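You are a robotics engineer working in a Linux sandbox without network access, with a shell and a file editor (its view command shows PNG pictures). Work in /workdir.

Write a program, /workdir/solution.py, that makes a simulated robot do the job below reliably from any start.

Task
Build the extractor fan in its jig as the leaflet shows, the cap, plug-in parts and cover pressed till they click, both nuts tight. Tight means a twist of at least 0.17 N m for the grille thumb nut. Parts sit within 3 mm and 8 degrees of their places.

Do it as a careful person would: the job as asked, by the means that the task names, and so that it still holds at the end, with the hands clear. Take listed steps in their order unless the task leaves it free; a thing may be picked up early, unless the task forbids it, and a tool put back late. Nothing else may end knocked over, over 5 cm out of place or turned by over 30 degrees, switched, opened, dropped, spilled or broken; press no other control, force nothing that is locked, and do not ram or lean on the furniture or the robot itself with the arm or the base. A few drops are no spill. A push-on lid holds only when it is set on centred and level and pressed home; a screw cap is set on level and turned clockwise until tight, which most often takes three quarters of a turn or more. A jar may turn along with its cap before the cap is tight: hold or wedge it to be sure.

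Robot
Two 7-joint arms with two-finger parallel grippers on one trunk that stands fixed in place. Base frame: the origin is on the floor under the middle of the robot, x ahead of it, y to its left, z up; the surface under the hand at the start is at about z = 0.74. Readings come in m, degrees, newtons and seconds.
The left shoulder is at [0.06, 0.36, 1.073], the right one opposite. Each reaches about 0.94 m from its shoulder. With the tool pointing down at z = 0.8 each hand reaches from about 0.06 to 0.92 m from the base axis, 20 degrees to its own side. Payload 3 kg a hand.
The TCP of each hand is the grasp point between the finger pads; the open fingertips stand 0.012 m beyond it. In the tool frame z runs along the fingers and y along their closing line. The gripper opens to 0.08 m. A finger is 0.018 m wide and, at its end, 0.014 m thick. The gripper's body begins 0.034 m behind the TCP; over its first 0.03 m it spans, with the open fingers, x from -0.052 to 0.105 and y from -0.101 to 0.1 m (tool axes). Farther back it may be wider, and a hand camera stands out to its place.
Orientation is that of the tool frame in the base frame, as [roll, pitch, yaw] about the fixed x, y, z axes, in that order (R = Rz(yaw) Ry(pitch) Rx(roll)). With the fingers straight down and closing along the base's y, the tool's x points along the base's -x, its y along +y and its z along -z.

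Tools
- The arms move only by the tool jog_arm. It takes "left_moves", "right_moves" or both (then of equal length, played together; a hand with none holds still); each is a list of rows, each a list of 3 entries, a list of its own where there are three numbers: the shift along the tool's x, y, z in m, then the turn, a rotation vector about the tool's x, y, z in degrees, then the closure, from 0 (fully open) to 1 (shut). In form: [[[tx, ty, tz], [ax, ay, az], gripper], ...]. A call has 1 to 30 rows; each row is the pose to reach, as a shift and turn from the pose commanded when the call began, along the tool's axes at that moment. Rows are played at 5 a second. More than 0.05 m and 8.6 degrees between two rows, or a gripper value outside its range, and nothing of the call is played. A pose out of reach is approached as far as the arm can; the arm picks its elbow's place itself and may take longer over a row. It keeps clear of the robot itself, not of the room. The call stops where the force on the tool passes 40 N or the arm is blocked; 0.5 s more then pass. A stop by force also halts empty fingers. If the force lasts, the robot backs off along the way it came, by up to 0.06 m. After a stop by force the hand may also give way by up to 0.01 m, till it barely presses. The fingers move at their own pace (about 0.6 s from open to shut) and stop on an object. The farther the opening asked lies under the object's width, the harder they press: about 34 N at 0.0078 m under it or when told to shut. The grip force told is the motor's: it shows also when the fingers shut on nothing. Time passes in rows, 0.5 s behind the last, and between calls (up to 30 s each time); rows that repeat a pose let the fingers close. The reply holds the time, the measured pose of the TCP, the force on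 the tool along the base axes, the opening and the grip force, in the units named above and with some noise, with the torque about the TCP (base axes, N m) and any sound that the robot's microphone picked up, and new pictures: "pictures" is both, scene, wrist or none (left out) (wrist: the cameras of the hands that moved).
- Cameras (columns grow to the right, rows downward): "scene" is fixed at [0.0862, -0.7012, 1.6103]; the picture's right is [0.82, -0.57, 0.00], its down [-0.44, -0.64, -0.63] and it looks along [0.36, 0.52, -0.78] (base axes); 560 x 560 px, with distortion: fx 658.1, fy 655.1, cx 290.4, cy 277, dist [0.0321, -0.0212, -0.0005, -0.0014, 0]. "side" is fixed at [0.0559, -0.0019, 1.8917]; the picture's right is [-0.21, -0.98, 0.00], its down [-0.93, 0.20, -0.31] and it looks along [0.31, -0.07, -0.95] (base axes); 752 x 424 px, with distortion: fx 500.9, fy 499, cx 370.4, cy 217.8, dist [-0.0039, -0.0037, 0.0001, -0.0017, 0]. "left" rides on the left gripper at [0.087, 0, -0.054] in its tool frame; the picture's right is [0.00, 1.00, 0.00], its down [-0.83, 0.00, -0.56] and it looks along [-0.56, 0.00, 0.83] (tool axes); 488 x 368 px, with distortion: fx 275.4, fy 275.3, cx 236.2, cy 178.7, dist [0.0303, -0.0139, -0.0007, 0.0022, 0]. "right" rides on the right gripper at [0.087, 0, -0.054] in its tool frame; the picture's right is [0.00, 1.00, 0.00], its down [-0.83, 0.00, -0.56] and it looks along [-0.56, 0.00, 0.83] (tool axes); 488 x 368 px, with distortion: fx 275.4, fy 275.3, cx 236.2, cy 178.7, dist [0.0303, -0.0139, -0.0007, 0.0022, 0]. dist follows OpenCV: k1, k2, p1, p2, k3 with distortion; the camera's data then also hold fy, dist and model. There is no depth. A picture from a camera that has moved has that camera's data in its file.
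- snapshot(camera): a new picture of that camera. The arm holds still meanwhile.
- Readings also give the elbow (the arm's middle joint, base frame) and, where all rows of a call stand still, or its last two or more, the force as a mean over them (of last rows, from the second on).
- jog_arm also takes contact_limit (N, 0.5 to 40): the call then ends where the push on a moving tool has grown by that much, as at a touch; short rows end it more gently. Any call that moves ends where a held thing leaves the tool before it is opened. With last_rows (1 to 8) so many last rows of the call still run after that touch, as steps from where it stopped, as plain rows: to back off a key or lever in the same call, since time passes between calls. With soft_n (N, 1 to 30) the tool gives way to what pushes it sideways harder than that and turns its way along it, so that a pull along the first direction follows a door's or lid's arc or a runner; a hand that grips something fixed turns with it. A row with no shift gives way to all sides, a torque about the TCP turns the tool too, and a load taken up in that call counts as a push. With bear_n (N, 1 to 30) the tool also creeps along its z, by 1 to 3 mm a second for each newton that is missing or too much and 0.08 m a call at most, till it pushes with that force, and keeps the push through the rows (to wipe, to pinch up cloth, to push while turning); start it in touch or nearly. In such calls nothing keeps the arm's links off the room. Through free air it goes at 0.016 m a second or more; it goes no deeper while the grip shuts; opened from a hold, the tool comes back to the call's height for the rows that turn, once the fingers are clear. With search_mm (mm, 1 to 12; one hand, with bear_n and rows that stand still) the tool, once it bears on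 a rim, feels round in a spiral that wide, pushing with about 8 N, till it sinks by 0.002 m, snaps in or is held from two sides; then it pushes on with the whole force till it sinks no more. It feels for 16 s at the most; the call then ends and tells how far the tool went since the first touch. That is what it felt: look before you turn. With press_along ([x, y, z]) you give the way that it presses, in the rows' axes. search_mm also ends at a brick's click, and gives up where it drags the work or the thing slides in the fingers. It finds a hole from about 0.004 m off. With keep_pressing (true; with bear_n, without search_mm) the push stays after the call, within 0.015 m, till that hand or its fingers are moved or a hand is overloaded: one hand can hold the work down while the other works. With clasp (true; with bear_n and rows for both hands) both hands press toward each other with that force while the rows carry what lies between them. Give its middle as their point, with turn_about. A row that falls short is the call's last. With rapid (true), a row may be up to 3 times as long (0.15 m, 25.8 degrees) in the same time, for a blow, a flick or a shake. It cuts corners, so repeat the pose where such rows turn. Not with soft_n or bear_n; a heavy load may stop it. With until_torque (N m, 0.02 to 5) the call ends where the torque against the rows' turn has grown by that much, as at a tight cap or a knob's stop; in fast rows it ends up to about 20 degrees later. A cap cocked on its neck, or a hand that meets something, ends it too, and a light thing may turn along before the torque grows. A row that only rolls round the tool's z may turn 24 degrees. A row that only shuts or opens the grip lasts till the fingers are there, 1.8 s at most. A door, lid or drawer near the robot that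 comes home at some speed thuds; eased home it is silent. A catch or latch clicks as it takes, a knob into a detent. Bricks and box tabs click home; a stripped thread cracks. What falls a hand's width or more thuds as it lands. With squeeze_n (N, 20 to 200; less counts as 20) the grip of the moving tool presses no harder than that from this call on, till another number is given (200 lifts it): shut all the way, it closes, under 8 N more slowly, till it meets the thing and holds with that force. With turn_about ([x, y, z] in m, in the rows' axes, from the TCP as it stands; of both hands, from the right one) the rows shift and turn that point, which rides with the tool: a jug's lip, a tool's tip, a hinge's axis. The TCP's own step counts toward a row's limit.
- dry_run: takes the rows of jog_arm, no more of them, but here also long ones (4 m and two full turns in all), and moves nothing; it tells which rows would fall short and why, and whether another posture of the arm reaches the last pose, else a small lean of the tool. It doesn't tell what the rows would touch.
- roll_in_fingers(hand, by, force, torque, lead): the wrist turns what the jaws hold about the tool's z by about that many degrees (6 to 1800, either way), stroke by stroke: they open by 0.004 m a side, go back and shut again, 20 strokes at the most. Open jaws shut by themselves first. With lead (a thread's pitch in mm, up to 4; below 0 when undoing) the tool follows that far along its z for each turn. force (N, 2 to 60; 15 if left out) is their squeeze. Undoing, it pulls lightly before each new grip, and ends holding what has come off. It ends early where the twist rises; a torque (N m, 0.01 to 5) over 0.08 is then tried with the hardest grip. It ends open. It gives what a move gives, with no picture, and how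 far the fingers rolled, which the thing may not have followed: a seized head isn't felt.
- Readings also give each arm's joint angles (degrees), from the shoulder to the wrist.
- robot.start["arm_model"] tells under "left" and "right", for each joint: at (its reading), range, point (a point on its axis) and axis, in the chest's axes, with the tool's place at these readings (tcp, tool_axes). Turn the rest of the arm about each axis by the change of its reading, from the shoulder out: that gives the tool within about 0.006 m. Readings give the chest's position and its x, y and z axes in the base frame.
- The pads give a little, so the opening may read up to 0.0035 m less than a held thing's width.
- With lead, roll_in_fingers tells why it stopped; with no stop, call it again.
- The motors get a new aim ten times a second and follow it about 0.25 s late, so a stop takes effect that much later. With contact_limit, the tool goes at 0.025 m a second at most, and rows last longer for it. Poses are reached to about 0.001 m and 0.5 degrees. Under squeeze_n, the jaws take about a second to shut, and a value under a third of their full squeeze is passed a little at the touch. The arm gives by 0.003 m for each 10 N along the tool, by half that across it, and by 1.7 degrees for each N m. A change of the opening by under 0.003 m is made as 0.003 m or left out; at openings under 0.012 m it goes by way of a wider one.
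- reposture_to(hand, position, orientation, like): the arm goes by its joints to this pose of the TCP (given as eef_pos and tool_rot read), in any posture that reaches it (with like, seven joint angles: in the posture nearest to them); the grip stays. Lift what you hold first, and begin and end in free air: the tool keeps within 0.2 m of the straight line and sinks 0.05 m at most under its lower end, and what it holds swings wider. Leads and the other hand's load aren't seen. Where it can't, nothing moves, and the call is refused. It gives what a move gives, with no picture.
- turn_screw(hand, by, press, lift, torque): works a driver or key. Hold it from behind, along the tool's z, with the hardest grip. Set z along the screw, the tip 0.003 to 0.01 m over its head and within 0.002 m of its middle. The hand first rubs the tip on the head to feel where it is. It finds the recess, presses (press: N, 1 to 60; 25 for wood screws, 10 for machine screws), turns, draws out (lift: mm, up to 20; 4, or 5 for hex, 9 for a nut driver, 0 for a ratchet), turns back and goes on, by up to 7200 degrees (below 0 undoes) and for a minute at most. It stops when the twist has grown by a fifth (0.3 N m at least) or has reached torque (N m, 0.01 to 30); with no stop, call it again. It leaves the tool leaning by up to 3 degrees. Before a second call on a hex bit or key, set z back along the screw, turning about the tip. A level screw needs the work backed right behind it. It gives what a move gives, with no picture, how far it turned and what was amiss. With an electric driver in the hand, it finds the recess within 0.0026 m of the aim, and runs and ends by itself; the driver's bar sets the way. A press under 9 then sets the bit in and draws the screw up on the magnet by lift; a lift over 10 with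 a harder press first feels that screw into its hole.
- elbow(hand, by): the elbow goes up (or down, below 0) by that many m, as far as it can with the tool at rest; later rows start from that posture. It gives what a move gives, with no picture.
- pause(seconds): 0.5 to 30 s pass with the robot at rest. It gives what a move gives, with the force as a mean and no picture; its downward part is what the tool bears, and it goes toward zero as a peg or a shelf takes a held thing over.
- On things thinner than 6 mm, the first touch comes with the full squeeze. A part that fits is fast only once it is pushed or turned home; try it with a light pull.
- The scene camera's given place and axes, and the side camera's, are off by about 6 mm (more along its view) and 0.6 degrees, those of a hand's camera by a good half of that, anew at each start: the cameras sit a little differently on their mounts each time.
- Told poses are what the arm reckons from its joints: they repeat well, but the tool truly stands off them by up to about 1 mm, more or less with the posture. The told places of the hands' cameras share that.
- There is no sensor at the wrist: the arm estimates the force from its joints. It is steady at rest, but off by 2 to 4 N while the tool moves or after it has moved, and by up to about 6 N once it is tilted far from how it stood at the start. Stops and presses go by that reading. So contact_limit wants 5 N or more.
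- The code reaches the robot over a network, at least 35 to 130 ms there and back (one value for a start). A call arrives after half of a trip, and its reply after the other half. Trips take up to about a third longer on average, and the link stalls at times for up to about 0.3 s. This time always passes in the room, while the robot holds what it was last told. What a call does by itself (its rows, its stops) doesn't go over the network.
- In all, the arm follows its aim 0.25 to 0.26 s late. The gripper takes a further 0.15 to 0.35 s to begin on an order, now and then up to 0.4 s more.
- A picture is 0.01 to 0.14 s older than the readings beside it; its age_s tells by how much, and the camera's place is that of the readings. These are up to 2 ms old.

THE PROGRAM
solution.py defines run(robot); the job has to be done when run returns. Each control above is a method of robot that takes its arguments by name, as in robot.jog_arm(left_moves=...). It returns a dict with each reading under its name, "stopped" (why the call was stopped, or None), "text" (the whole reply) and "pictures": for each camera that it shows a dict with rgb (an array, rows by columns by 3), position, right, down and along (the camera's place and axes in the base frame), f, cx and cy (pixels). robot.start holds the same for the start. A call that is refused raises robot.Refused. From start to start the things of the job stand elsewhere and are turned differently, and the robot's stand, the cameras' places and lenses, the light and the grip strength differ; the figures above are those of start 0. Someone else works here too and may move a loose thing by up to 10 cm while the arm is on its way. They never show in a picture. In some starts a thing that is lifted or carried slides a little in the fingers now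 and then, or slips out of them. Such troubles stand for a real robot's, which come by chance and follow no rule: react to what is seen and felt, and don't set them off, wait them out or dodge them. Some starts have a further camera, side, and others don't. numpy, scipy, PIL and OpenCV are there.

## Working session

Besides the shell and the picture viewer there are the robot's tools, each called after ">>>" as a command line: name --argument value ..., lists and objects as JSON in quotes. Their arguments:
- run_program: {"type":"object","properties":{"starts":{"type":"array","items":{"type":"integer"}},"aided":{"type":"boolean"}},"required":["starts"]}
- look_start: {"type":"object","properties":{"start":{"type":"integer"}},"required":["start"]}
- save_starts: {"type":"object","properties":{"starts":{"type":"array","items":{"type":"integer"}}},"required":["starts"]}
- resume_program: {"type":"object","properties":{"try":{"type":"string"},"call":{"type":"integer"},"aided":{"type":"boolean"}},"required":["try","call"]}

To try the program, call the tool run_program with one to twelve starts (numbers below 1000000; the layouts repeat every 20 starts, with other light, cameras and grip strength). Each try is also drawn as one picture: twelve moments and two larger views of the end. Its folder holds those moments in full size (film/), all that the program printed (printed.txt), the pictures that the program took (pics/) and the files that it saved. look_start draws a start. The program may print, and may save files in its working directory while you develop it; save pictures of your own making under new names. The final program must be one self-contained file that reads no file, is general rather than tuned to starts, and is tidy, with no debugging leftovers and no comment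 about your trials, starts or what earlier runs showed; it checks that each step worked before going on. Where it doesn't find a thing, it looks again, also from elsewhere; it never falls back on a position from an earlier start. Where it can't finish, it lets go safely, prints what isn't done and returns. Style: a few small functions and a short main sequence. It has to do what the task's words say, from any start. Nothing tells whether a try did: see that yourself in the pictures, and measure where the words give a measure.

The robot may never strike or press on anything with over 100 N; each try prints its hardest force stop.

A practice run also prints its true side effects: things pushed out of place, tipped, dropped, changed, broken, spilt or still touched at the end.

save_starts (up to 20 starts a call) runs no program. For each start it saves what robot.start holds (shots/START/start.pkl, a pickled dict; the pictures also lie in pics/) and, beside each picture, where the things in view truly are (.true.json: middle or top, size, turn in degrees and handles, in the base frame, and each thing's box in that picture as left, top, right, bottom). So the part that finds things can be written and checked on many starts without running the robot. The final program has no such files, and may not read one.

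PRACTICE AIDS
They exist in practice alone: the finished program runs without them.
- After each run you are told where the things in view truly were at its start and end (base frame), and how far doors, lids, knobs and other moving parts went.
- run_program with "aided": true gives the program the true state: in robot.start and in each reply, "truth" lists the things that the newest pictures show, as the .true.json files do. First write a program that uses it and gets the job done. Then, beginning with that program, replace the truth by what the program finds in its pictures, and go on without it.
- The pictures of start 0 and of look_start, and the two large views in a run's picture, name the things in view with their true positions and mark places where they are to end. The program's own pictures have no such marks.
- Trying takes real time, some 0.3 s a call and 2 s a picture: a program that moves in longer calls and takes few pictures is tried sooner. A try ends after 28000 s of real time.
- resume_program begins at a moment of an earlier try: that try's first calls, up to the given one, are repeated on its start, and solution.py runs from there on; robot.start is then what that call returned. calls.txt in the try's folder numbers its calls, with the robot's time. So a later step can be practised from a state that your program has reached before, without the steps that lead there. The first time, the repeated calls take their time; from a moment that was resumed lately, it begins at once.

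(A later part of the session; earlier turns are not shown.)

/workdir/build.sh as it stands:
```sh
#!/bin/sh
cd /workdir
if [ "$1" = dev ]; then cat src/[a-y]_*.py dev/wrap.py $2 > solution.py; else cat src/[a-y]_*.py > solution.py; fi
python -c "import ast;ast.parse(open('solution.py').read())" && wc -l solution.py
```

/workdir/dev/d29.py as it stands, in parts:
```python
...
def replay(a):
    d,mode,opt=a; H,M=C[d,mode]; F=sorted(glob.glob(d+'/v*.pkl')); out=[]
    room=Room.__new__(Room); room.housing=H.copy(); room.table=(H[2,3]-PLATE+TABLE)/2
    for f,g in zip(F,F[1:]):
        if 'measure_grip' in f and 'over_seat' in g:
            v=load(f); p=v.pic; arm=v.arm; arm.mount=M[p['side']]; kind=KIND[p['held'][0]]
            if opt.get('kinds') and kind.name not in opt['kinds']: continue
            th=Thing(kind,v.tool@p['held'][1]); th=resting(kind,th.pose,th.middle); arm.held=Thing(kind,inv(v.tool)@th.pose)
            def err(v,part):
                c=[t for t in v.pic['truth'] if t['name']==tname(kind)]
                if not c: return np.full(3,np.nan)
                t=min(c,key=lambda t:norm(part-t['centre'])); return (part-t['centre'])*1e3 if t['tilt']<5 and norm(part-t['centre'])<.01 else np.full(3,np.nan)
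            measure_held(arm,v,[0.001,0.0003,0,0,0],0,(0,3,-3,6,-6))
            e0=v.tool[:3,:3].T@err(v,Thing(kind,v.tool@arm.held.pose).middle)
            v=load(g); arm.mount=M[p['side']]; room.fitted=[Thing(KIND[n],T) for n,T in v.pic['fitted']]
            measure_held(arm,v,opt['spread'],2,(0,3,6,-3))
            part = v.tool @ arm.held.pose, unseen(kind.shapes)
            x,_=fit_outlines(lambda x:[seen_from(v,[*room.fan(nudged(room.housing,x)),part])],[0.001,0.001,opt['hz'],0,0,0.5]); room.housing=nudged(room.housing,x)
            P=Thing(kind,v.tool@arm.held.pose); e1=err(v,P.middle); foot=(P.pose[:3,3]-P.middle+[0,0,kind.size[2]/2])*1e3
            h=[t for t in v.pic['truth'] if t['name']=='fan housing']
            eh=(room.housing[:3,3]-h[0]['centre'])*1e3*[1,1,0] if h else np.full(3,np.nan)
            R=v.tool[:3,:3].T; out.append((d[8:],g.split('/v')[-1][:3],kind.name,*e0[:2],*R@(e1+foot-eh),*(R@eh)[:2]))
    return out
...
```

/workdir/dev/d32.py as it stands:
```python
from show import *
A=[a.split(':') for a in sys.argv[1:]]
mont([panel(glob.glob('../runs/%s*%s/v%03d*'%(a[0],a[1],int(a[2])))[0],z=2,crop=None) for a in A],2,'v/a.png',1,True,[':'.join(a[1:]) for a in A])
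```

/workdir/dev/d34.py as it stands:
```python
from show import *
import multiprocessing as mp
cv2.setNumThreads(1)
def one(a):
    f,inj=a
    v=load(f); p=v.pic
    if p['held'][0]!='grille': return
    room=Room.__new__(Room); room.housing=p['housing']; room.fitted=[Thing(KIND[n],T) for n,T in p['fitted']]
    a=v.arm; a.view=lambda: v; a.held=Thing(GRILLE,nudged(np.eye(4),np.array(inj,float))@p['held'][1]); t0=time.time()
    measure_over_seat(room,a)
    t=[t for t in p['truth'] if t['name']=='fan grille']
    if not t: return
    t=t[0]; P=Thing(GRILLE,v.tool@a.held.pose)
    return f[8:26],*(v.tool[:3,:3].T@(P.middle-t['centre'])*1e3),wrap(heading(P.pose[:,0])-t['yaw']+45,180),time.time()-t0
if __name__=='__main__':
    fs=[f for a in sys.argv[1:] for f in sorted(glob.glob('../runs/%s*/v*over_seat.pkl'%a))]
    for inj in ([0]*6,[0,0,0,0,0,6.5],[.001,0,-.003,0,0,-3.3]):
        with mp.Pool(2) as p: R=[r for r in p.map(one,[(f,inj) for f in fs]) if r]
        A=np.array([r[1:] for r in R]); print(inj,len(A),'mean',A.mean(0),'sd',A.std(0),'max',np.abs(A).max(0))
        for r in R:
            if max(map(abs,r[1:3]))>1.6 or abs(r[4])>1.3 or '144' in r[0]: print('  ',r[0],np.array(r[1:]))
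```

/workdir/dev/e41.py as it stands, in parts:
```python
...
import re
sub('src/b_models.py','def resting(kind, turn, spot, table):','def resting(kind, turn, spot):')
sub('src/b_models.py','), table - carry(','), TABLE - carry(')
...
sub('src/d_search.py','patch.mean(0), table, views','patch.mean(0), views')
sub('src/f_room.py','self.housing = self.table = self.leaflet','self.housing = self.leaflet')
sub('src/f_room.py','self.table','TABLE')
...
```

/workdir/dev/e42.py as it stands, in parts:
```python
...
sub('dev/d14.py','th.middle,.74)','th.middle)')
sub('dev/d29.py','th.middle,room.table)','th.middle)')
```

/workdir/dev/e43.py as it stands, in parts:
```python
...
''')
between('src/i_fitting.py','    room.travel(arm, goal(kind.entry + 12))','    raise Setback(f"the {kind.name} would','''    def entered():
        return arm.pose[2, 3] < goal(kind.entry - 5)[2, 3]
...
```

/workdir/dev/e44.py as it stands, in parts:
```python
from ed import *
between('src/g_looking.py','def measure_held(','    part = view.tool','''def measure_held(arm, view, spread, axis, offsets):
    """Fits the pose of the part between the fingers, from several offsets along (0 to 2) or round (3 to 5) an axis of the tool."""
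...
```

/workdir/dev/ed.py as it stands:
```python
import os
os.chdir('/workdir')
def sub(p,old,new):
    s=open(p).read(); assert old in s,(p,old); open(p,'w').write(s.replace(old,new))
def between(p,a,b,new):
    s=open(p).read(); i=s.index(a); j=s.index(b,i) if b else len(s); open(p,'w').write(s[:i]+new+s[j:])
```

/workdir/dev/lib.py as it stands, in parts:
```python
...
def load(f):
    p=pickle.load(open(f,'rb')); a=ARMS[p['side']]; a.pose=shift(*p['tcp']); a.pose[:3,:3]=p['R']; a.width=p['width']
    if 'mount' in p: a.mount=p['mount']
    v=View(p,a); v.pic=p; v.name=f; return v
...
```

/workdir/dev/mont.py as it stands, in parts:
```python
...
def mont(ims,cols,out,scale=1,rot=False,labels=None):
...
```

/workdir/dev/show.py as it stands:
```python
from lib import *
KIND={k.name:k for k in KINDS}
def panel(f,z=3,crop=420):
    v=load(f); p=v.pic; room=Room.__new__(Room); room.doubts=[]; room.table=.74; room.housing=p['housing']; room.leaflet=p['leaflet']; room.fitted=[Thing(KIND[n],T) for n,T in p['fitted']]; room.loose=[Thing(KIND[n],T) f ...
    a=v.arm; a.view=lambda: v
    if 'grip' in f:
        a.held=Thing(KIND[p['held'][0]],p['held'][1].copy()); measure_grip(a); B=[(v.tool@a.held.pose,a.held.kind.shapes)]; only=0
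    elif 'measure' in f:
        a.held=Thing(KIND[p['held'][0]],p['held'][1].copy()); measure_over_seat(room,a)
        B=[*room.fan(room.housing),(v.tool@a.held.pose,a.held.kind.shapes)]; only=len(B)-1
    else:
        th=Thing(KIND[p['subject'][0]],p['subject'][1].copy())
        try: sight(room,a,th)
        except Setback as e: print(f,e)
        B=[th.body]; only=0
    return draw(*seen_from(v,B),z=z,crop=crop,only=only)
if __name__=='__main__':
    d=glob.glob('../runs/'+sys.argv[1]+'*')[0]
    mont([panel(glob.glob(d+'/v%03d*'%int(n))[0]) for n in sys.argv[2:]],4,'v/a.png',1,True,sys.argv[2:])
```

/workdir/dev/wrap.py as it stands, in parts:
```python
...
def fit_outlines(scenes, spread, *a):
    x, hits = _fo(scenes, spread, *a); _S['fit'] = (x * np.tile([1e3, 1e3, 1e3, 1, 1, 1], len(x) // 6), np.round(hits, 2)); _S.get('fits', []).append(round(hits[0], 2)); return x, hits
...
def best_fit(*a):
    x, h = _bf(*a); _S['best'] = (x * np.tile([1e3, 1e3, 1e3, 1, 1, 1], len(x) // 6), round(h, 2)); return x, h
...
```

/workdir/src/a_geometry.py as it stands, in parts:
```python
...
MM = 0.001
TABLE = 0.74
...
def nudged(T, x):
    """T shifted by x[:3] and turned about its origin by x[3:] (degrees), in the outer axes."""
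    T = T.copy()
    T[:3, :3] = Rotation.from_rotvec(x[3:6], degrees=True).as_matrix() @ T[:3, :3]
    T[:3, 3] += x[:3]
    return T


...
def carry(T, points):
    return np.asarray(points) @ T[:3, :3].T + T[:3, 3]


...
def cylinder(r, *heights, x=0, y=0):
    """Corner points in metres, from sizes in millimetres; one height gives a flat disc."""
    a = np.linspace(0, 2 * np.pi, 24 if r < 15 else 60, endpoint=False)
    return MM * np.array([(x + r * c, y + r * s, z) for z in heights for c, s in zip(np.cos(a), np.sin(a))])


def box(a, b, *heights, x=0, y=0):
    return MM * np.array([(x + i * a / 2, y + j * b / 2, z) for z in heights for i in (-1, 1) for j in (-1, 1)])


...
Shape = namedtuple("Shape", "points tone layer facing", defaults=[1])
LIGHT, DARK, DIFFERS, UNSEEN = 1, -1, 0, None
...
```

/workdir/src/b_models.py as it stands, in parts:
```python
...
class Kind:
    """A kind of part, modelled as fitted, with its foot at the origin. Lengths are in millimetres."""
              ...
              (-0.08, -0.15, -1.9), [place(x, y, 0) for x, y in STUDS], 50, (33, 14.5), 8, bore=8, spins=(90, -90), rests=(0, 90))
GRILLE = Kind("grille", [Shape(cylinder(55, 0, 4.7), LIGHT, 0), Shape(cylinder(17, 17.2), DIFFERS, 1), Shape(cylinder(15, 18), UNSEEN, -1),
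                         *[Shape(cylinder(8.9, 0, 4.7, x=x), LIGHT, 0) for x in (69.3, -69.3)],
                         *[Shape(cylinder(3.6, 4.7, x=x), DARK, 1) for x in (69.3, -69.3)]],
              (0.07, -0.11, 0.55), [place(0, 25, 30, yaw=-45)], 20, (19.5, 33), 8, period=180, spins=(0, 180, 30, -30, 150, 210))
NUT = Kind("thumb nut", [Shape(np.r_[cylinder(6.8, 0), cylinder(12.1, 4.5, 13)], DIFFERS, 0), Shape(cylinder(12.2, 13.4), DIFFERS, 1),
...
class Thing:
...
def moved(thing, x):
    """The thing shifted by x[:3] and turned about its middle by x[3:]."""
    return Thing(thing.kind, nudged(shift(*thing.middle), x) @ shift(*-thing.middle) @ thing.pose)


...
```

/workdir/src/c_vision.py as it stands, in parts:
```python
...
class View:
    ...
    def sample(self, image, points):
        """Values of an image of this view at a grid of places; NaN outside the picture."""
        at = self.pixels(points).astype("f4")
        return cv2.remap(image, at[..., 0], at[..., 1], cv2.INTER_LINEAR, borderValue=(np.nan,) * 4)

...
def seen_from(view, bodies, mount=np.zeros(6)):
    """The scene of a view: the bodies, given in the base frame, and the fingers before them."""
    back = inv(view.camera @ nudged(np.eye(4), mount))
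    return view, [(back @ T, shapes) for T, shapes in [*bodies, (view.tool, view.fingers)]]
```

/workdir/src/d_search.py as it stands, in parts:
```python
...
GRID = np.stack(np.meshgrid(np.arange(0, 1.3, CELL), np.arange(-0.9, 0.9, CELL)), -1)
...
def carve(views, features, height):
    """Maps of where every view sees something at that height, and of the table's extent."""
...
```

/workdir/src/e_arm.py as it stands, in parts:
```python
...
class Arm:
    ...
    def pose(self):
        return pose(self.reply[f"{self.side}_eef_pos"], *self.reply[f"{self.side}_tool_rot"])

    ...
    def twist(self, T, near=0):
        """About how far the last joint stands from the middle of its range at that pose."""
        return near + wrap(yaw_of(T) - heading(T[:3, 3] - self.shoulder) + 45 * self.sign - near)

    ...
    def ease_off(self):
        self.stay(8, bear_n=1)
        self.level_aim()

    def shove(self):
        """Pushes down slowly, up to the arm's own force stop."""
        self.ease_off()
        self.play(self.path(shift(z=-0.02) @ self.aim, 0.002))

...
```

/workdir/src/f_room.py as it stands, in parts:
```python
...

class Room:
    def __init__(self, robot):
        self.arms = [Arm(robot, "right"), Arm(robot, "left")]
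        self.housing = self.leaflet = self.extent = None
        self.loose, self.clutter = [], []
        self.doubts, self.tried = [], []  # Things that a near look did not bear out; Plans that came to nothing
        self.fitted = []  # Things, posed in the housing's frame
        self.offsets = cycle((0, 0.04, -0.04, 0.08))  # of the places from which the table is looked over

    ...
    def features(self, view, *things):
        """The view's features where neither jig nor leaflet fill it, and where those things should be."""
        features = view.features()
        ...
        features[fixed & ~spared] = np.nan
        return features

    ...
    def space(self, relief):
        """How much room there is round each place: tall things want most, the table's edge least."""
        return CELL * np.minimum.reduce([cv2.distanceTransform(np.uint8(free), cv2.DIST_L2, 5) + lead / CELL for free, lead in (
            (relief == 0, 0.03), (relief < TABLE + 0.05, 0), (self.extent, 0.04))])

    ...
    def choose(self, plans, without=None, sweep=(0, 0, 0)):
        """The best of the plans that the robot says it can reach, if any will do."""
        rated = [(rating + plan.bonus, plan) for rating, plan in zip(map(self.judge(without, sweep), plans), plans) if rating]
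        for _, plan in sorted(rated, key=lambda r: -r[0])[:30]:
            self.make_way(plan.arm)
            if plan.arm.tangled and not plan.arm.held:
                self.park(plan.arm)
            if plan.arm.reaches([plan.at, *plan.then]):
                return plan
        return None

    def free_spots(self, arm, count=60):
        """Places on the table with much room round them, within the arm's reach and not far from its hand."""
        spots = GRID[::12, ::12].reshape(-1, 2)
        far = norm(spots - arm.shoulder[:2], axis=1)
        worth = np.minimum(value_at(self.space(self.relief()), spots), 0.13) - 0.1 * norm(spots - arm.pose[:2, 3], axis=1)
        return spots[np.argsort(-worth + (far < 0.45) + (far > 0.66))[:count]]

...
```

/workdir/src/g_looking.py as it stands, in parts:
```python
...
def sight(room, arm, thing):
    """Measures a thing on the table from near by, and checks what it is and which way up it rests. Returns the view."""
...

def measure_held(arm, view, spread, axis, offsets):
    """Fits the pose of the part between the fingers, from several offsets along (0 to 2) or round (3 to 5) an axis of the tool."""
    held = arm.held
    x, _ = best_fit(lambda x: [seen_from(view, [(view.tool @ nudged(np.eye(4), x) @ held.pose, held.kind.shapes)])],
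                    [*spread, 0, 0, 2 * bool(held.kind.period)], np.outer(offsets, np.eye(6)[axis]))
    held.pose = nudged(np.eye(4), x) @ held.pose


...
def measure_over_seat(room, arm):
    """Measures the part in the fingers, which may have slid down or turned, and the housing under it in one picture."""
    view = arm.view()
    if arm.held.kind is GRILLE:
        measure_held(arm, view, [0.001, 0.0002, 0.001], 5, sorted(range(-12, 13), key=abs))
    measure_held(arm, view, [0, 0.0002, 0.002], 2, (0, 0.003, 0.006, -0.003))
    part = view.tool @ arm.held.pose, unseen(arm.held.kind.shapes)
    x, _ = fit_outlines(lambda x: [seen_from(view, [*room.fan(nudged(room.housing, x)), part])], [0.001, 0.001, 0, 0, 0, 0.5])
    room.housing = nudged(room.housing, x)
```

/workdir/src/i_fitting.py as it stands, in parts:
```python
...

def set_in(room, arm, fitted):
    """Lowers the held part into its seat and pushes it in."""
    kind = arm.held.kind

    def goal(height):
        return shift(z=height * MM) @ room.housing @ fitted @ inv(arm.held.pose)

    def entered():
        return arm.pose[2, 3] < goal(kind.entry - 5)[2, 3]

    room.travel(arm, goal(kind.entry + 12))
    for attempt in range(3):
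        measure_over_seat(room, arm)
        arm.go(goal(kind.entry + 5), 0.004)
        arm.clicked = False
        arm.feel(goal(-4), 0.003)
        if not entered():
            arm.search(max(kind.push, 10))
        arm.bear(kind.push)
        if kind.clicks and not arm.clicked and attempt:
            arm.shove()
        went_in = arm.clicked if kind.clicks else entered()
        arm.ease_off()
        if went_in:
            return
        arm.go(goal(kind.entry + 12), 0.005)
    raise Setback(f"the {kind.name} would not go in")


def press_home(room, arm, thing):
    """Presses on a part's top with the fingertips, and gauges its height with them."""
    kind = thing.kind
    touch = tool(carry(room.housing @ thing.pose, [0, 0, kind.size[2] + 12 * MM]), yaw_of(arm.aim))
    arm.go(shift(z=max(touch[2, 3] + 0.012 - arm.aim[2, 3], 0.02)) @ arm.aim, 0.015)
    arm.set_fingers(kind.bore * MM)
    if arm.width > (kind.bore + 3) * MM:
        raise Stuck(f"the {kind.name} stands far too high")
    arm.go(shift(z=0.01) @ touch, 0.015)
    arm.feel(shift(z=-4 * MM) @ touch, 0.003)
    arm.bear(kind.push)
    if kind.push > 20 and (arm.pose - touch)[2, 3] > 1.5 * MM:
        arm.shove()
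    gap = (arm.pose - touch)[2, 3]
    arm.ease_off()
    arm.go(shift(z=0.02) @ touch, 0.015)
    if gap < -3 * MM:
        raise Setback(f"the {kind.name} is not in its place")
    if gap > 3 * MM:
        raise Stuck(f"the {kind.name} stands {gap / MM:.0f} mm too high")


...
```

```bash
cd /workdir/dev && cat > d35.py <<'EOF'
from show import *
ims=[]
for a in ('030_start144/v094','030_start144/v093'):
    v=load(glob.glob('../runs/'+a+'*')[0]); p=v.pic
    t=[t for t in p['truth'] if t['name']=='fan grille'][0]
    th=Thing(GRILLE,pose([*t['centre'][:2],.74],yaw=t['yaw']+45))
    x,h=fit_outlines(lambda x:[seen_from(v,[moved(th,x).body])],[.002,.002,0,0,0,2]); th=moved(th,x); print(x,h)
    g=np.arange(-85,85,.2)*MM; X,Y=np.meshgrid(g,g)
    im=np.nan_to_num(v.sample(v.image,carry(th.pose,np.dstack([X,Y,0*X+4.7*MM])))).clip(0,255).astype('u1').copy()
    for ang in (20,-20,35,160,200):
        r=np.arange(15,60,.1); P=np.stack([r*np.cos(np.radians(ang)),r*np.sin(np.radians(ang)),0*r+4.7],-1)[None]*MM
        s=v.sample(v.image,carry(th.pose,P))[0,:,1]; d=np.gradient(s)
        k=[i for i in range(2,len(d)-2) if abs(d[i])>1.2 and abs(d[i])==np.abs(d[i-2:i+3]).max()]
        print(ang,[(round(r[i],1),int(np.sign(d[i]))) for i in k])
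    for k in range(-80,81,10): cv2.line(im,(int((k+85)*5),420),(int((k+85)*5),430),(255,0,0)); cv2.line(im,(420,int((k+85)*5)),(430,int((k+85)*5)),(255,0,0))
    ims.append(im)
mont(ims,2,'v/a.png',1,True,['a','b'])
EOF
OMP_NUM_THREADS=1 python d35.py
```

```text
[ 0.   -0.    0.    0.    0.    0.33] [np.float64(0.5996062115216929), np.float64(0.0)]
20 [(np.float64(40.2), -1), (np.float64(40.5), -1), (np.float64(42.0), 1), (np.float64(42.7), 1), (np.float64(43.1), 1), (np.float64(43.8), 1), (np.float64(46.8), -1), (np.float64(51.9), 1), (np.float64(52.3), 1), (np.float64(52.6), 1), (np.float64(53.3), 1), (np.float64(55.0), -1), (np.float64(56.0), -1), (np.float64(56.4), -1), (np.float64(57.0), -1)]
-20 [(np.float64(41.1), -1), (np.float64(41.5), -1), (np.float64(43.3), 1), (np.float64(43.6), 1), (np.float64(47.3), -1), (np.float64(51.5), 1), (np.float64(51.9), 1), (np.float64(52.2), 1), (np.float64(52.6), 1), (np.float64(53.3), 1), (np.float64(53.7), 1), (np.float64(56.1), -1), (np.float64(56.8), -1), (np.float64(57.3), -1), (np.float64(57.7), -1)]
35 [(np.float64(32.0), -1), (np.float64(32.8), -1), (np.float64(33.5), 1), (np.float64(34.2), 1), (np.float64(35.1), -1), (np.float64(35.9), -1)]
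160 [(np.float64(21.4), 1), (np.float64(26.3), -1), (np.float64(30.8), 1), (np.float64(35.9), -1), (np.float64(40.5), 1), (np.float64(44.6), -1), (np.float64(45.4), -1), (np.float64(50.2), 1), (np.float64(54.2), -1), (np.float64(54.8), -1), (np.float64(56.4), -1)]
200 [(np.float64(21.2), 1), (np.float64(21.7), 1), (np.float64(25.4), 1), (np.float64(26.5), -1), (np.float64(31.2), 1), (np.float64(35.0), -1), (np.float64(35.9), -1), (np.float64(40.7), 1), (np.float64(45.5), -1), (np.float64(47.6), -1), (np.float64(50.4), 1), (np.float64(55.1), -1), (np.float64(56.6), -1)]
[ 0.   -0.    0.    0.    0.   -0.11] [np.float64(0.8297489218042986), np.float64(0.0)]
20 [(np.float64(28.4), -1), (np.float64(29.0), -1), (np.float64(29.5), -1), (np.float64(30.4), -1), (np.float64(31.8), 1), (np.float64(32.2), 1), (np.float64(32.6), 1), (np.float64(33.0), 1), (np.float64(33.7), 1), (np.float64(35.1), -1), (np.float64(35.4), -1), (np.float64(36.0), -1), (np.float64(36.3), -1), (np.float64(36.6), -1), (np.float64(36.9), -1), (np.float64(37.4), -1), (np.float64(41.2), 1), (np.float64(41.5), 1), (np.float64(41.8), 1), (np.float64(42.3), 1), (np.float64(46.2), -1), (np.float64(50.6), 1), (np.float64(51.2), 1), (np.float64(51.6), 1), (np.float64(52.9), 1), (np.float64(54.4), -1), (np.float64(54.8), -1), (np.float64(55.2), -1), (np.float64(55.5), -1), (np.float64(56.0), -1), (np.float64(56.9), -1)]
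-20 [(np.float64(28.6), -1), (np.float64(29.2), -1), (np.float64(29.7), -1), (np.float64(30.5), -1), (np.float64(31.8), 1), (np.float64(32.2), 1), (np.float64(32.9), 1), (np.float64(33.2), 1), (np.float64(35.4), -1), (np.float64(36.0), -1), (np.float64(36.5), -1), (np.float64(36.8), -1), (np.float64(37.3), -1), (np.float64(39.9), 1), (np.float64(41.0), 1), (np.float64(41.4), 1), (np.float64(41.8), 1), (np.float64(46.0), -1), (np.float64(46.3), -1), (np.float64(50.2), 1), (np.float64(51.1), 1), (np.float64(52.5), 1), (np.float64(54.1), -1), (np.float64(55.0), -1), (np.float64(55.4), -1), (np.float64(55.8), -1), (np.float64(56.3), -1)]
35 [(np.float64(27.3), -1), (np.float64(31.3), 1), (np.float64(32.0), 1), (np.float64(36.2), -1), (np.float64(36.5), -1), (np.float64(41.0), 1), (np.float64(41.4), 1), (np.float64(41.8), 1), (np.float64(45.9), -1), (np.float64(46.4), -1), (np.float64(50.9), 1), (np.float64(51.2), 1), (np.float64(51.5), 1), (np.float64(55.1), -1), (np.float64(55.4), -1)]
160 [(np.float64(21.8), 1), (np.float64(22.1), 1), (np.float64(25.7), -1), (np.float64(26.1), -1), (np.float64(26.6), -1), (np.float64(31.1), 1), (np.float64(31.4), 1), (np.float64(35.9), -1), (np.float64(40.9), 1), (np.float64(45.4), -1), (np.float64(50.5), 1), (np.float64(54.3), -1), (np.float64(54.8), -1)]
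200 [(np.float64(15.9), -1), (np.float64(21.3), 1), (np.float64(21.8), 1), (np.float64(26.3), -1), (np.float64(31.1), 1), (np.float64(35.9), -1), (np.float64(40.8), 1), (np.float64(45.4), -1), (np.float64(50.4), 1), (np.float64(54.8), -1)]
```

View /workdir/dev/v/a.png

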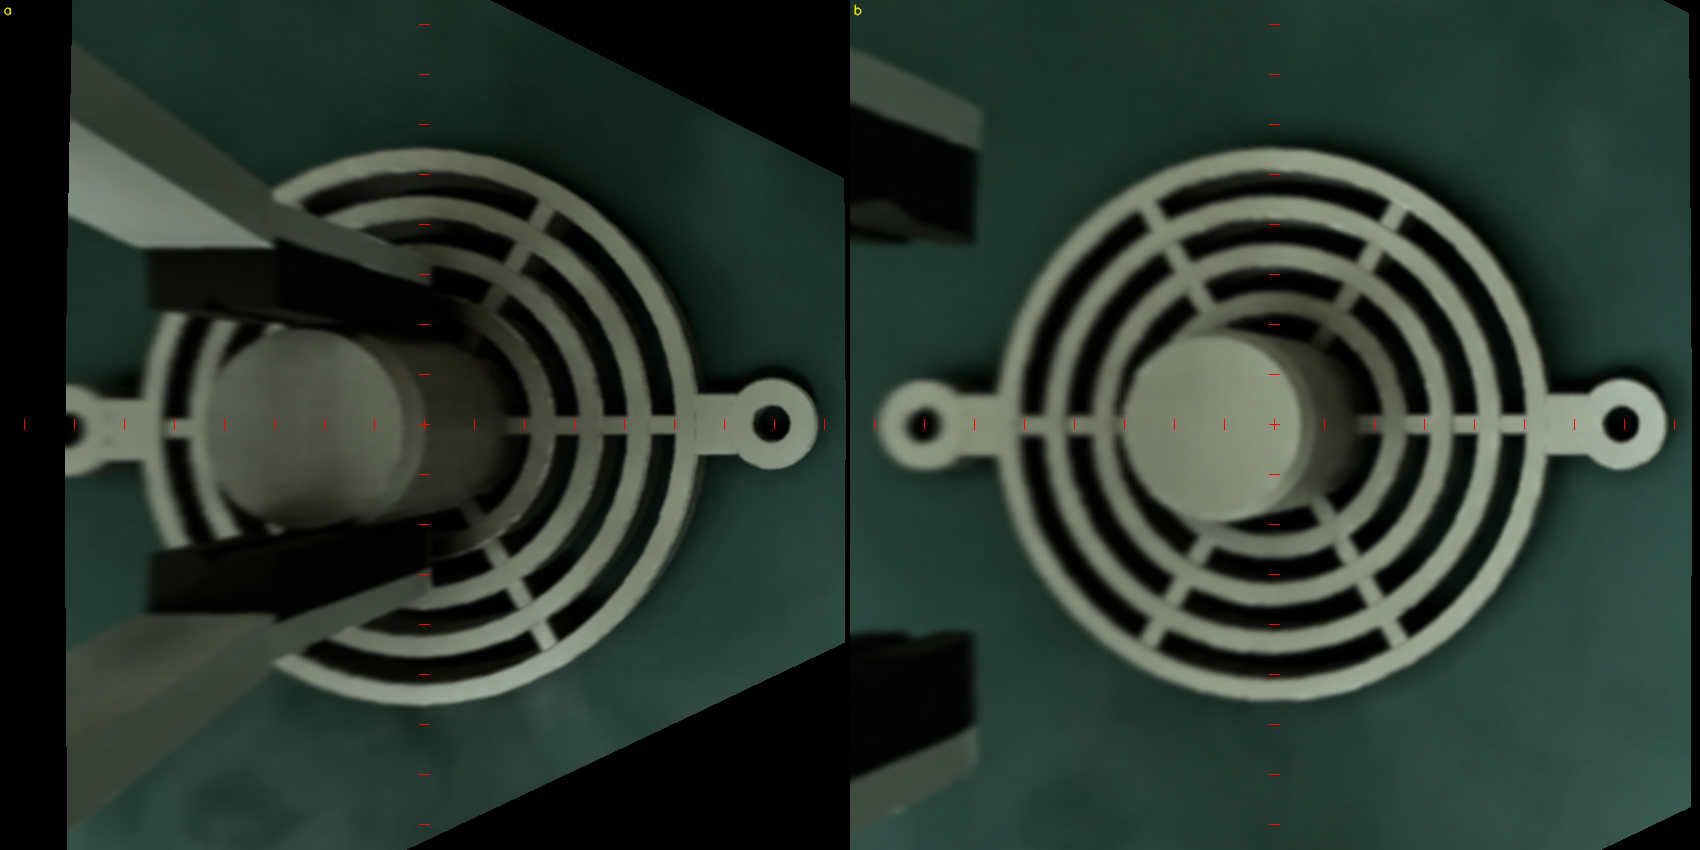

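```bash
cd /workdir && cat > dev/e45.py <<'EOF'
from ed import *
between('src/b_models.py','GRILLE = Kind(','              (0.07, -0.11, 0.55)','''EARS = (69.3, -69.3)
GRILLE = Kind("grille", [Shape(cylinder(55, 0, 4.9), DIFFERS, 0), Shape(cylinder(50.3, 4.9), DARK, 1), Shape(cylinder(45.5, 4.9), LIGHT, 2),
                         Shape(box(130, 12, 4.9), LIGHT, 0), Shape(box(100, 3.6, 4.9), LIGHT, 3),
                         Shape(cylinder(17, 4.9, 17.2), UNSEEN, 4), Shape(cylinder(17, 17.2), DIFFERS, 5), Shape(cylinder(15, 18), UNSEEN, -1),
                         *[Shape(cylinder(r, 4.9, x=x), tone, layer) for x in EARS for r, tone, layer in ((8.9, LIGHT, 0), (3.6, DARK, 1))]],
''')
sub('src/g_looking.py','''    if arm.held.kind is GRILLE:
        measure_held(arm, view, [0.001, 0.0002, 0.001], 5, sorted(range(-12, 13), key=abs))
    measure_held(arm, view, [0, 0.0002, 0.002], 2, (0, 0.003, 0.006, -0.003))
''','''    measure_held(arm, view, [0, 0.0002, 0.002], 2, (0, 0.003, 0.006, -0.003))
    if arm.held.kind is GRILLE:
        measure_held(arm, view, [0.001, 0.0002, 0.001], 5, sorted(range(-12, 13), key=abs))
''')
sub('dev/d34.py',"-t['yaw']+45,180)","-t['yaw']-45,180)")
sub('dev/d34.py',"""    measure_over_seat(room,a)
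""","""    G=measure_held.__globals__; bf=G['best_fit']; H=[]
    def spy(*k):
        r=bf(*k); H.append(r[1]); return r
    G['best_fit']=spy; measure_over_seat(room,a); G['best_fit']=bf
""")
sub('dev/d34.py',"time.time()-t0\n","time.time()-t0,H[0],H[-1]\n")
sub('dev/d34.py',">1.6 or abs(r[4])>1.3 or '144' in r[0]",">1.9 or abs(r[3])>2 or abs(r[4])>1.3 or '144' in r[0]")
sub('dev/d34.py',"'max',np.abs(A).max(0)","'max',np.abs(A).max(0),'min hits',A[:,-1].min()")
sub('dev/d34.py',"[.001,0,-.003,0,0,-3.3])","[.001,0,-.003,0,0,-3.3],[-.001,0,-.005,0,0,9])")
EOF
cd dev && python e45.py && OMP_NUM_THREADS=1 python d34.py 026 027 030; OMP_NUM_THREADS=1 python d32.py 030:144:94 030:144:95 027:122:198 026:114:84
```

```text
[0, 0, 0, 0, 0, 0] 27 mean [-0.07 -0.19 -0.22  0.09  0.72  0.67  0.81] sd [0.76 0.86 0.4  0.36 0.02 0.13 0.03] max [1.64 1.99 0.87 0.69 0.76 0.87 0.87] min hits 0.7313838974249851
   030_start144/v095_ [-0.99 -1.39 -0.51  0.02  0.74  0.32  0.79]
   030_start147/v113_ [ 0.53 -1.99 -0.59 -0.42  0.7   0.59  0.86]
[0, 0, 0, 0, 0, 6.5] 27 mean [-0.07 -0.18 -0.22  0.1   0.77  0.37  0.81] sd [0.76 0.86 0.4  0.36 0.03 0.06 0.03] max [1.65 1.99 0.87 0.69 0.86 0.49 0.87] min hits 0.7363363115737329
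   030_start144/v095_ [-0.99 -1.39 -0.5   0.02  0.77  0.32  0.79]
   030_start147/v113_ [ 0.53 -1.99 -0.59 -0.42  0.77  0.29  0.86]
[0.001, 0, -0.003, 0, 0, -3.3] 27 mean [ 0.02 -0.16 -0.38  0.21  0.77  0.36  0.78] sd [0.86 0.83 0.8  0.62 0.03 0.08 0.11] max [2.18 1.98 3.94 2.75 0.81 0.54 0.87] min hits 0.2801259164470198
   026_start119/v089_ [ 2.18 -0.88 -3.94  2.75  0.81  0.27  0.28]
   030_start144/v095_ [-0.99 -1.4  -0.51  0.01  0.78  0.41  0.8 ]
   030_start147/v113_ [ 0.53 -1.98 -0.59 -0.41  0.73  0.46  0.86]
[-0.001, 0, -0.005, 0, 0, 9] 27 mean [-0.43 -0.22 -2.31 -3.27  0.73  0.3   0.55] sd [0.82 0.8  2.51 4.48 0.03 0.07 0.27] max [2.54 1.97 9.51 9.91 0.79 0.47 0.87] min hits 0.19232280807248744
   026_start110/v094_ [ 0.45  1.12 -5.01 -9.23  0.75  0.24  0.27]
   026_start113/v091_ [ 0.47 -0.73 -4.12 -9.49  0.72  0.23  0.25]
   026_start114/v084_ [ 0.1   0.62 -1.51 -9.08  0.79  0.3   0.28]
   026_start116/v074_ [-1.08 -0.17 -4.82  0.9   0.74  0.21  0.31]
   026_start118/v096_ [-0.71 -0.4  -5.06 -9.91  0.7   0.22  0.22]
   027_start122/v198_ [-2.17  0.7  -9.51 -9.23  0.72  0.19  0.19]
   027_start124/v193_ [-0.96  0.3  -4.54  1.26  0.77  0.22  0.35]
   027_start126/v228_ [-1.07  1.07 -4.41 -7.99  0.74  0.24  0.22]
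   030_start136/v074_ [-1.41  0.19 -4.47 -8.48  0.71  0.25  0.29]
   030_start141/v073_ [-0.06 -1.39 -4.55 -9.03  0.72  0.22  0.23]
   030_start142/v085_ [ 0.67 -0.49 -4.84 -8.91  0.72  0.25  0.25]
   030_start143/v109_ [ 0.81 -0.82 -4.45 -9.38  0.72  0.28  0.31]
   030_start144/v095_ [-2.54 -1.37 -1.74  0.25  0.72  0.27  0.39]
   030_start147/v113_ [ 0.52 -1.97 -0.58 -0.4   0.71  0.3   0.86]
```

View /workdir/dev/v/a.png

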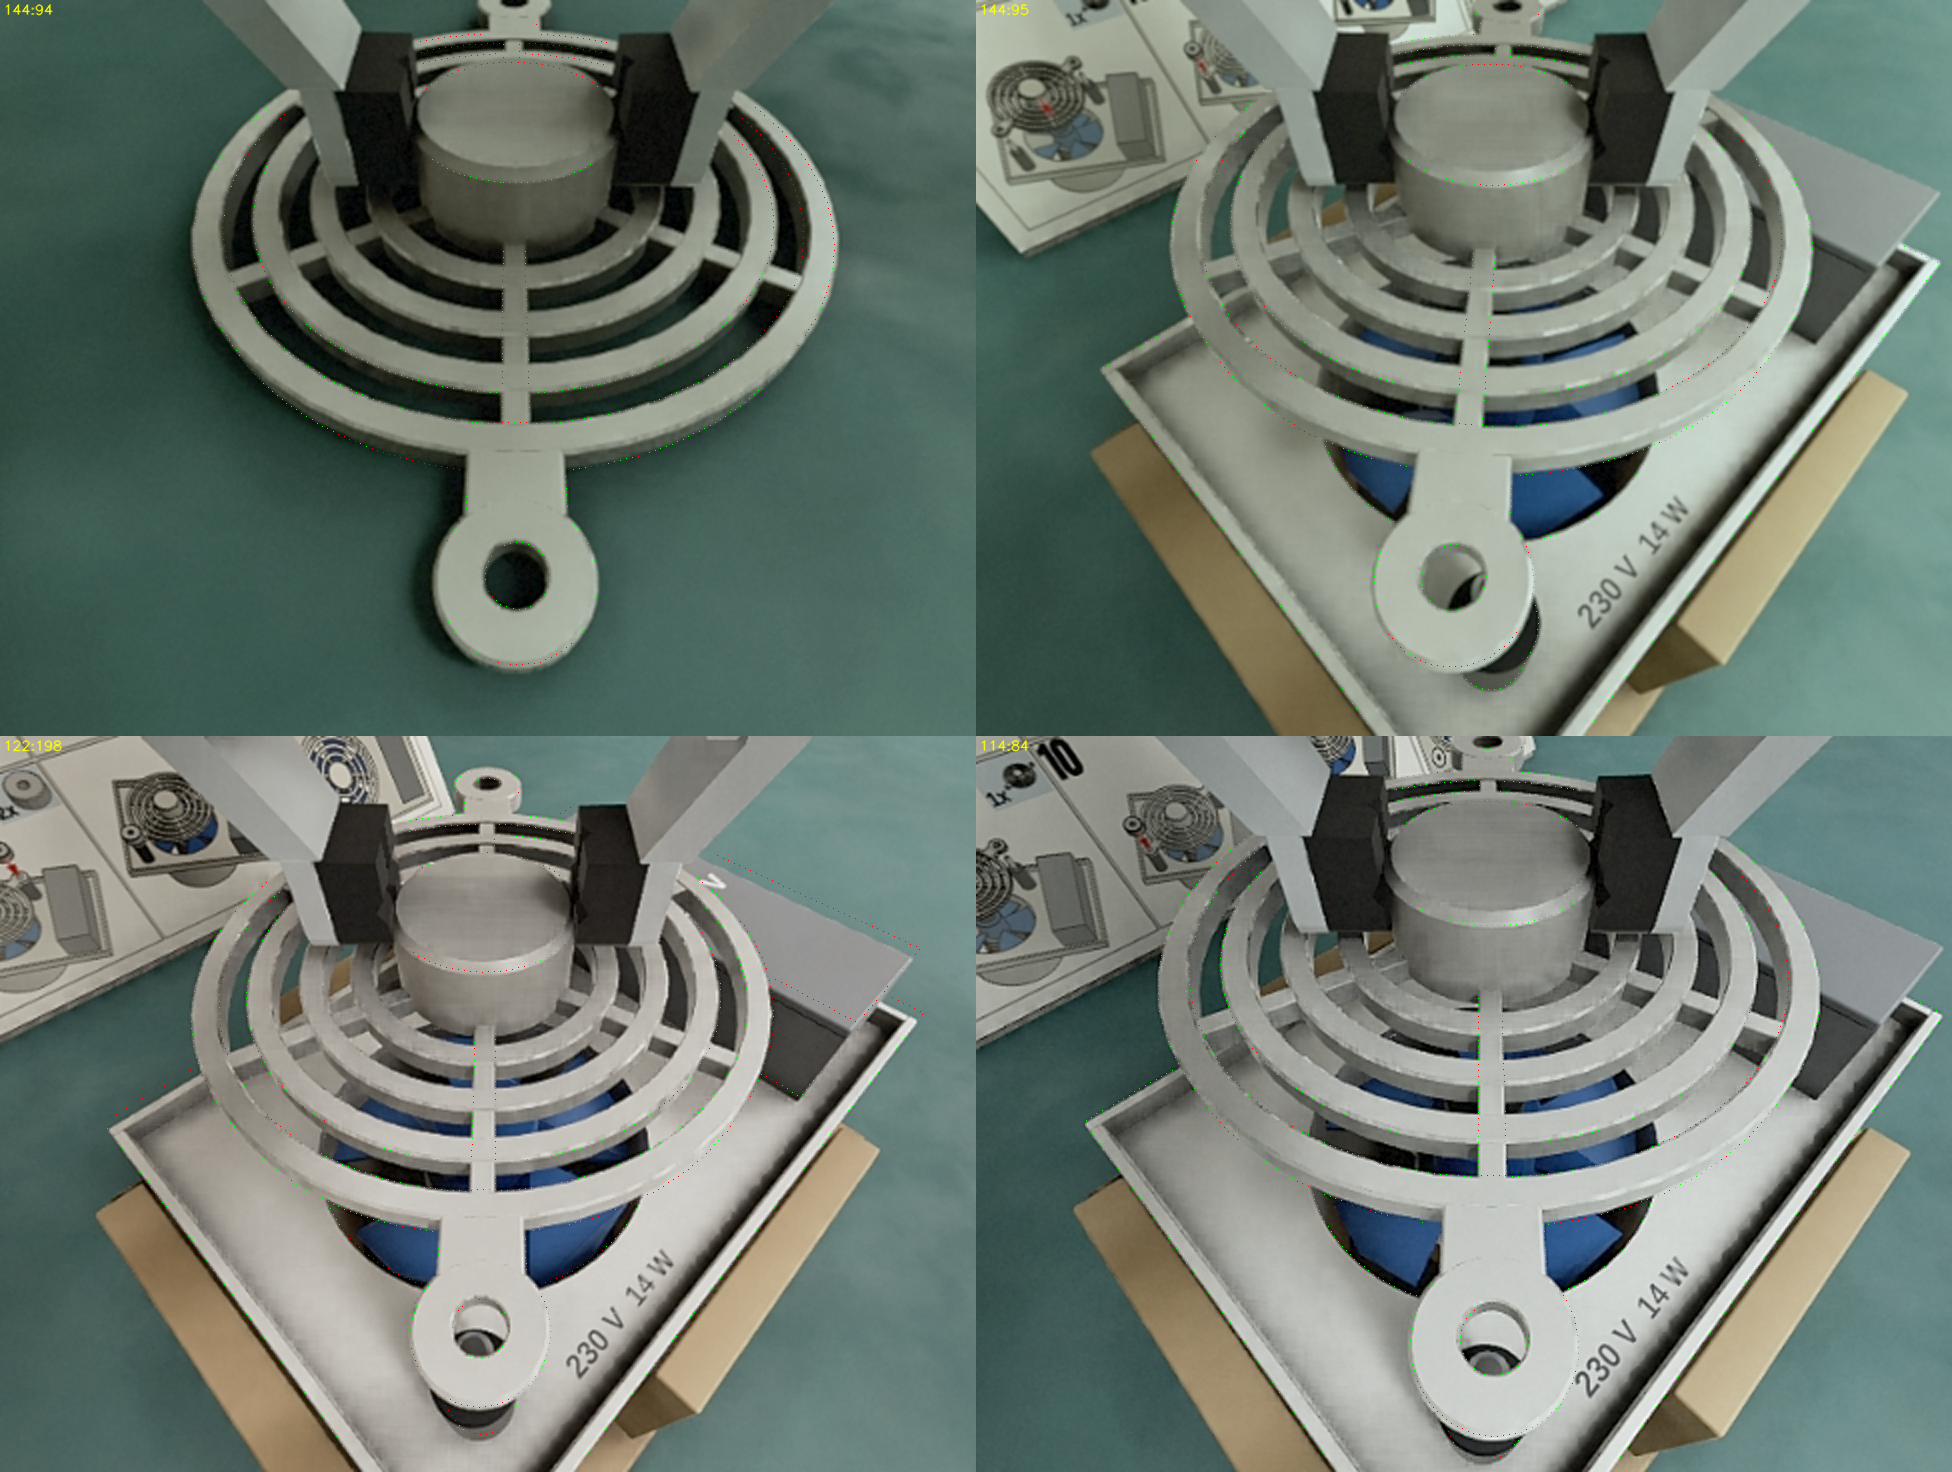

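```bash
cd /workdir && cat > dev/e46.py <<'EOF'
from ed import *
between('src/g_looking.py','def measure_held(','    part = view.tool','''def measure_held(arm, view, spread, starts):
    """Fits the pose of the part between the fingers, from several shifts and turns along the tool's axes."""
    held = arm.held
    x, _ = best_fit(lambda x: [seen_from(view, [(view.tool @ nudged(np.eye(4), x) @ held.pose, held.kind.shapes)])],
                    [*spread, 0, 0, 2 * bool(held.kind.period)], np.array(starts))
    held.pose = nudged(np.eye(4), x) @ held.pose


def measure_grip(arm):
    """Measures how the part sits between the fingers while it still stands on the table."""
    measure_held(arm, arm.view(), [0.001, 0.0003, 0], [(x * MM, 0, 0, 0, 0, 0) for x in (0, 3, -3, 6, -6)])


def measure_over_seat(room, arm):
    """Measures the part in the fingers and the housing under it in one picture. A part may have slid down, the grille also turned."""
    view, turns = arm.view(), arm.held.kind is GRILLE
    starts = product((0, 3, 6, -3), sorted(range(-12, 13), key=abs) if turns else [0])
    measure_held(arm, view, [0.001 * turns, 0.0002, 0.002], [(0, 0, z * MM, 0, 0, yaw) for z, yaw in starts])
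''')
sub('src/i_fitting.py','''def set_in(''','''def on_both_studs(room, arm, fitted):
    """False if an ear of the held grille has gone down beside its stud."""
    measure_over_seat(room, arm)
    misses = carry(arm.pose @ arm.held.pose - room.housing @ fitted, MM * np.outer(EARS, [1, 0, 0]))
    return norm(misses[:, :2], axis=1).max() < 5 * MM


def set_in(''')
sub('src/i_fitting.py','''        if kind.clicks and not arm.clicked and attempt:
            arm.shove()
        went_in = arm.clicked if kind.clicks else entered()
        arm.ease_off()
        if went_in:
''','''        if kind.lettered and not arm.clicked and attempt:
            arm.shove()
        went_in = arm.clicked or entered() and not kind.lettered  # a block that tips over on the rim sinks too
        arm.ease_off()
        if went_in and (kind is not GRILLE or on_both_studs(room, arm, fitted)):
''')
sub('src/i_fitting.py','if kind.push > 20 and (arm.pose - touch)[2, 3] > 1.5 * MM:','if kind.push > 20 and (arm.pose - touch)[2, 3] > 1.5 * MM or kind.clicks and not arm.clicked:')
sub('dev/d29.py',"measure_held(arm,v,[0.001,0.0003,0,0,0],0,(0,3,-3,6,-6))","arm.view=lambda: v; measure_grip(arm)")
EOF
cd dev && python e46.py && OMP_NUM_THREADS=1 python d34.py 026 027 030; cat > d36.py <<'EOF'
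from show import *
d=sys.argv[1]; F=sorted(glob.glob('../runs/%s/v*.pkl'%d))[:12]; 
p=load(sorted(glob.glob('../runs/%s/v*sight.pkl'%d))[0]).pic
V=[load(f) for f in F]
solid,ext=carve(V,[v.features() for v in V],TABLE+.009)
G=GRID[ext]; print(d,G.min(0),G.max(0))
EOF
for d in 030_start139 030_start143 030_start147 028_start132; do python d36.py $d; done
```

```text
[0, 0, 0, 0, 0, 0] 27 mean [-0.07 -0.19 -0.22  0.09  2.48  0.81  0.81] sd [0.76 0.85 0.4  0.37 0.15 0.03 0.03] max [1.65 1.97 0.86 0.7  2.72 0.87 0.87] min hits 0.730771352934044
   030_start144/v095_ [-0.99 -1.37 -0.51  0.03  2.5   0.79  0.79]
   030_start147/v113_ [ 0.53 -1.97 -0.59 -0.4   2.29  0.86  0.86]
[0, 0, 0, 0, 0, 6.5] 27 mean [-0.07 -0.19 -0.22  0.09  2.39  0.81  0.81] sd [0.76 0.85 0.4  0.37 0.09 0.03 0.03] max [1.64 1.97 0.86 0.7  2.66 0.87 0.87] min hits 0.735649243931946
   030_start144/v095_ [-0.99 -1.37 -0.51  0.03  2.41  0.79  0.79]
   030_start147/v113_ [ 0.53 -1.97 -0.59 -0.4   2.19  0.86  0.86]
[0.001, 0, -0.003, 0, 0, -3.3] 27 mean [-0.06 -0.18 -0.22  0.1   2.34  0.81  0.81] sd [0.76 0.85 0.4  0.37 0.06 0.03 0.03] max [1.65 1.97 0.86 0.7  2.49 0.87 0.87] min hits 0.7353230748849081
   030_start144/v095_ [-0.98 -1.37 -0.51  0.04  2.37  0.79  0.79]
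   030_start147/v113_ [ 0.53 -1.97 -0.59 -0.39  2.39  0.86  0.86]
[-0.001, 0, -0.005, 0, 0, 9] 27 mean [-0.18 -0.2  -0.57 -0.23  2.46  0.79  0.79] sd [0.84 0.82 1.79 1.79 0.1  0.12 0.12] max [2.16 1.96 9.49 9.19 2.73 0.87 0.87] min hits 0.19374464166150196
   027_start122/v198_ [-2.16  0.74 -9.49 -9.19  2.49  0.19  0.19]
   030_start144/v095_ [-0.99 -1.37 -0.51  0.04  2.52  0.79  0.79]
   030_start147/v113_ [ 0.53 -1.96 -0.59 -0.39  2.41  0.86  0.86]
030_start139 [ 0.41 -0.6 ] [1.08 0.7 ]
030_start143 [ 0.21 -0.56] [0.9  0.75]
030_start147 [ 0.26 -0.61] [0.96 0.7 ]
028_start132 [ 0.31 -0.7 ] [1.  0.6]
```

```bash
cd /workdir && cat > dev/e47.py <<'EOF'
from ed import *
sub('src/f_room.py','''tall things want most, the table's edge least."""''','''the table's edge wants most, low things least."""''')
sub('src/f_room.py','(self.extent, 0.04))])','(self.extent, -0.03))])')
sub('src/f_room.py','0.13) - 0.1 * norm(spots','0.13) - 0.15 * norm(spots')
sub('src/f_room.py','''        rated = [(rating + plan.bonus, plan) for''','''        rated = [(rating + plan.bonus - carried_turn(plan) / 1500, plan) for''')
sub('src/f_room.py','''class Room:''','''def carried_turn(plan):
    """How far the wrist would turn with a part in the hand."""
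    ends = [plan.arm.aim] if plan.arm.held else plan.then
    return np.ptp([plan.arm.twist(T) for T in (plan.at, *ends)])


class Room:''')
sub('src/f_room.py','''"""The best of the plans that the robot says it can reach, if any will do."""''','''"""The best of the plans that the robot says it can reach, if any will do. Short turns are preferred."""''')
EOF
cd dev && python e47.py && cd .. && ./build.sh dev
```

```text
1461 solution.py
```

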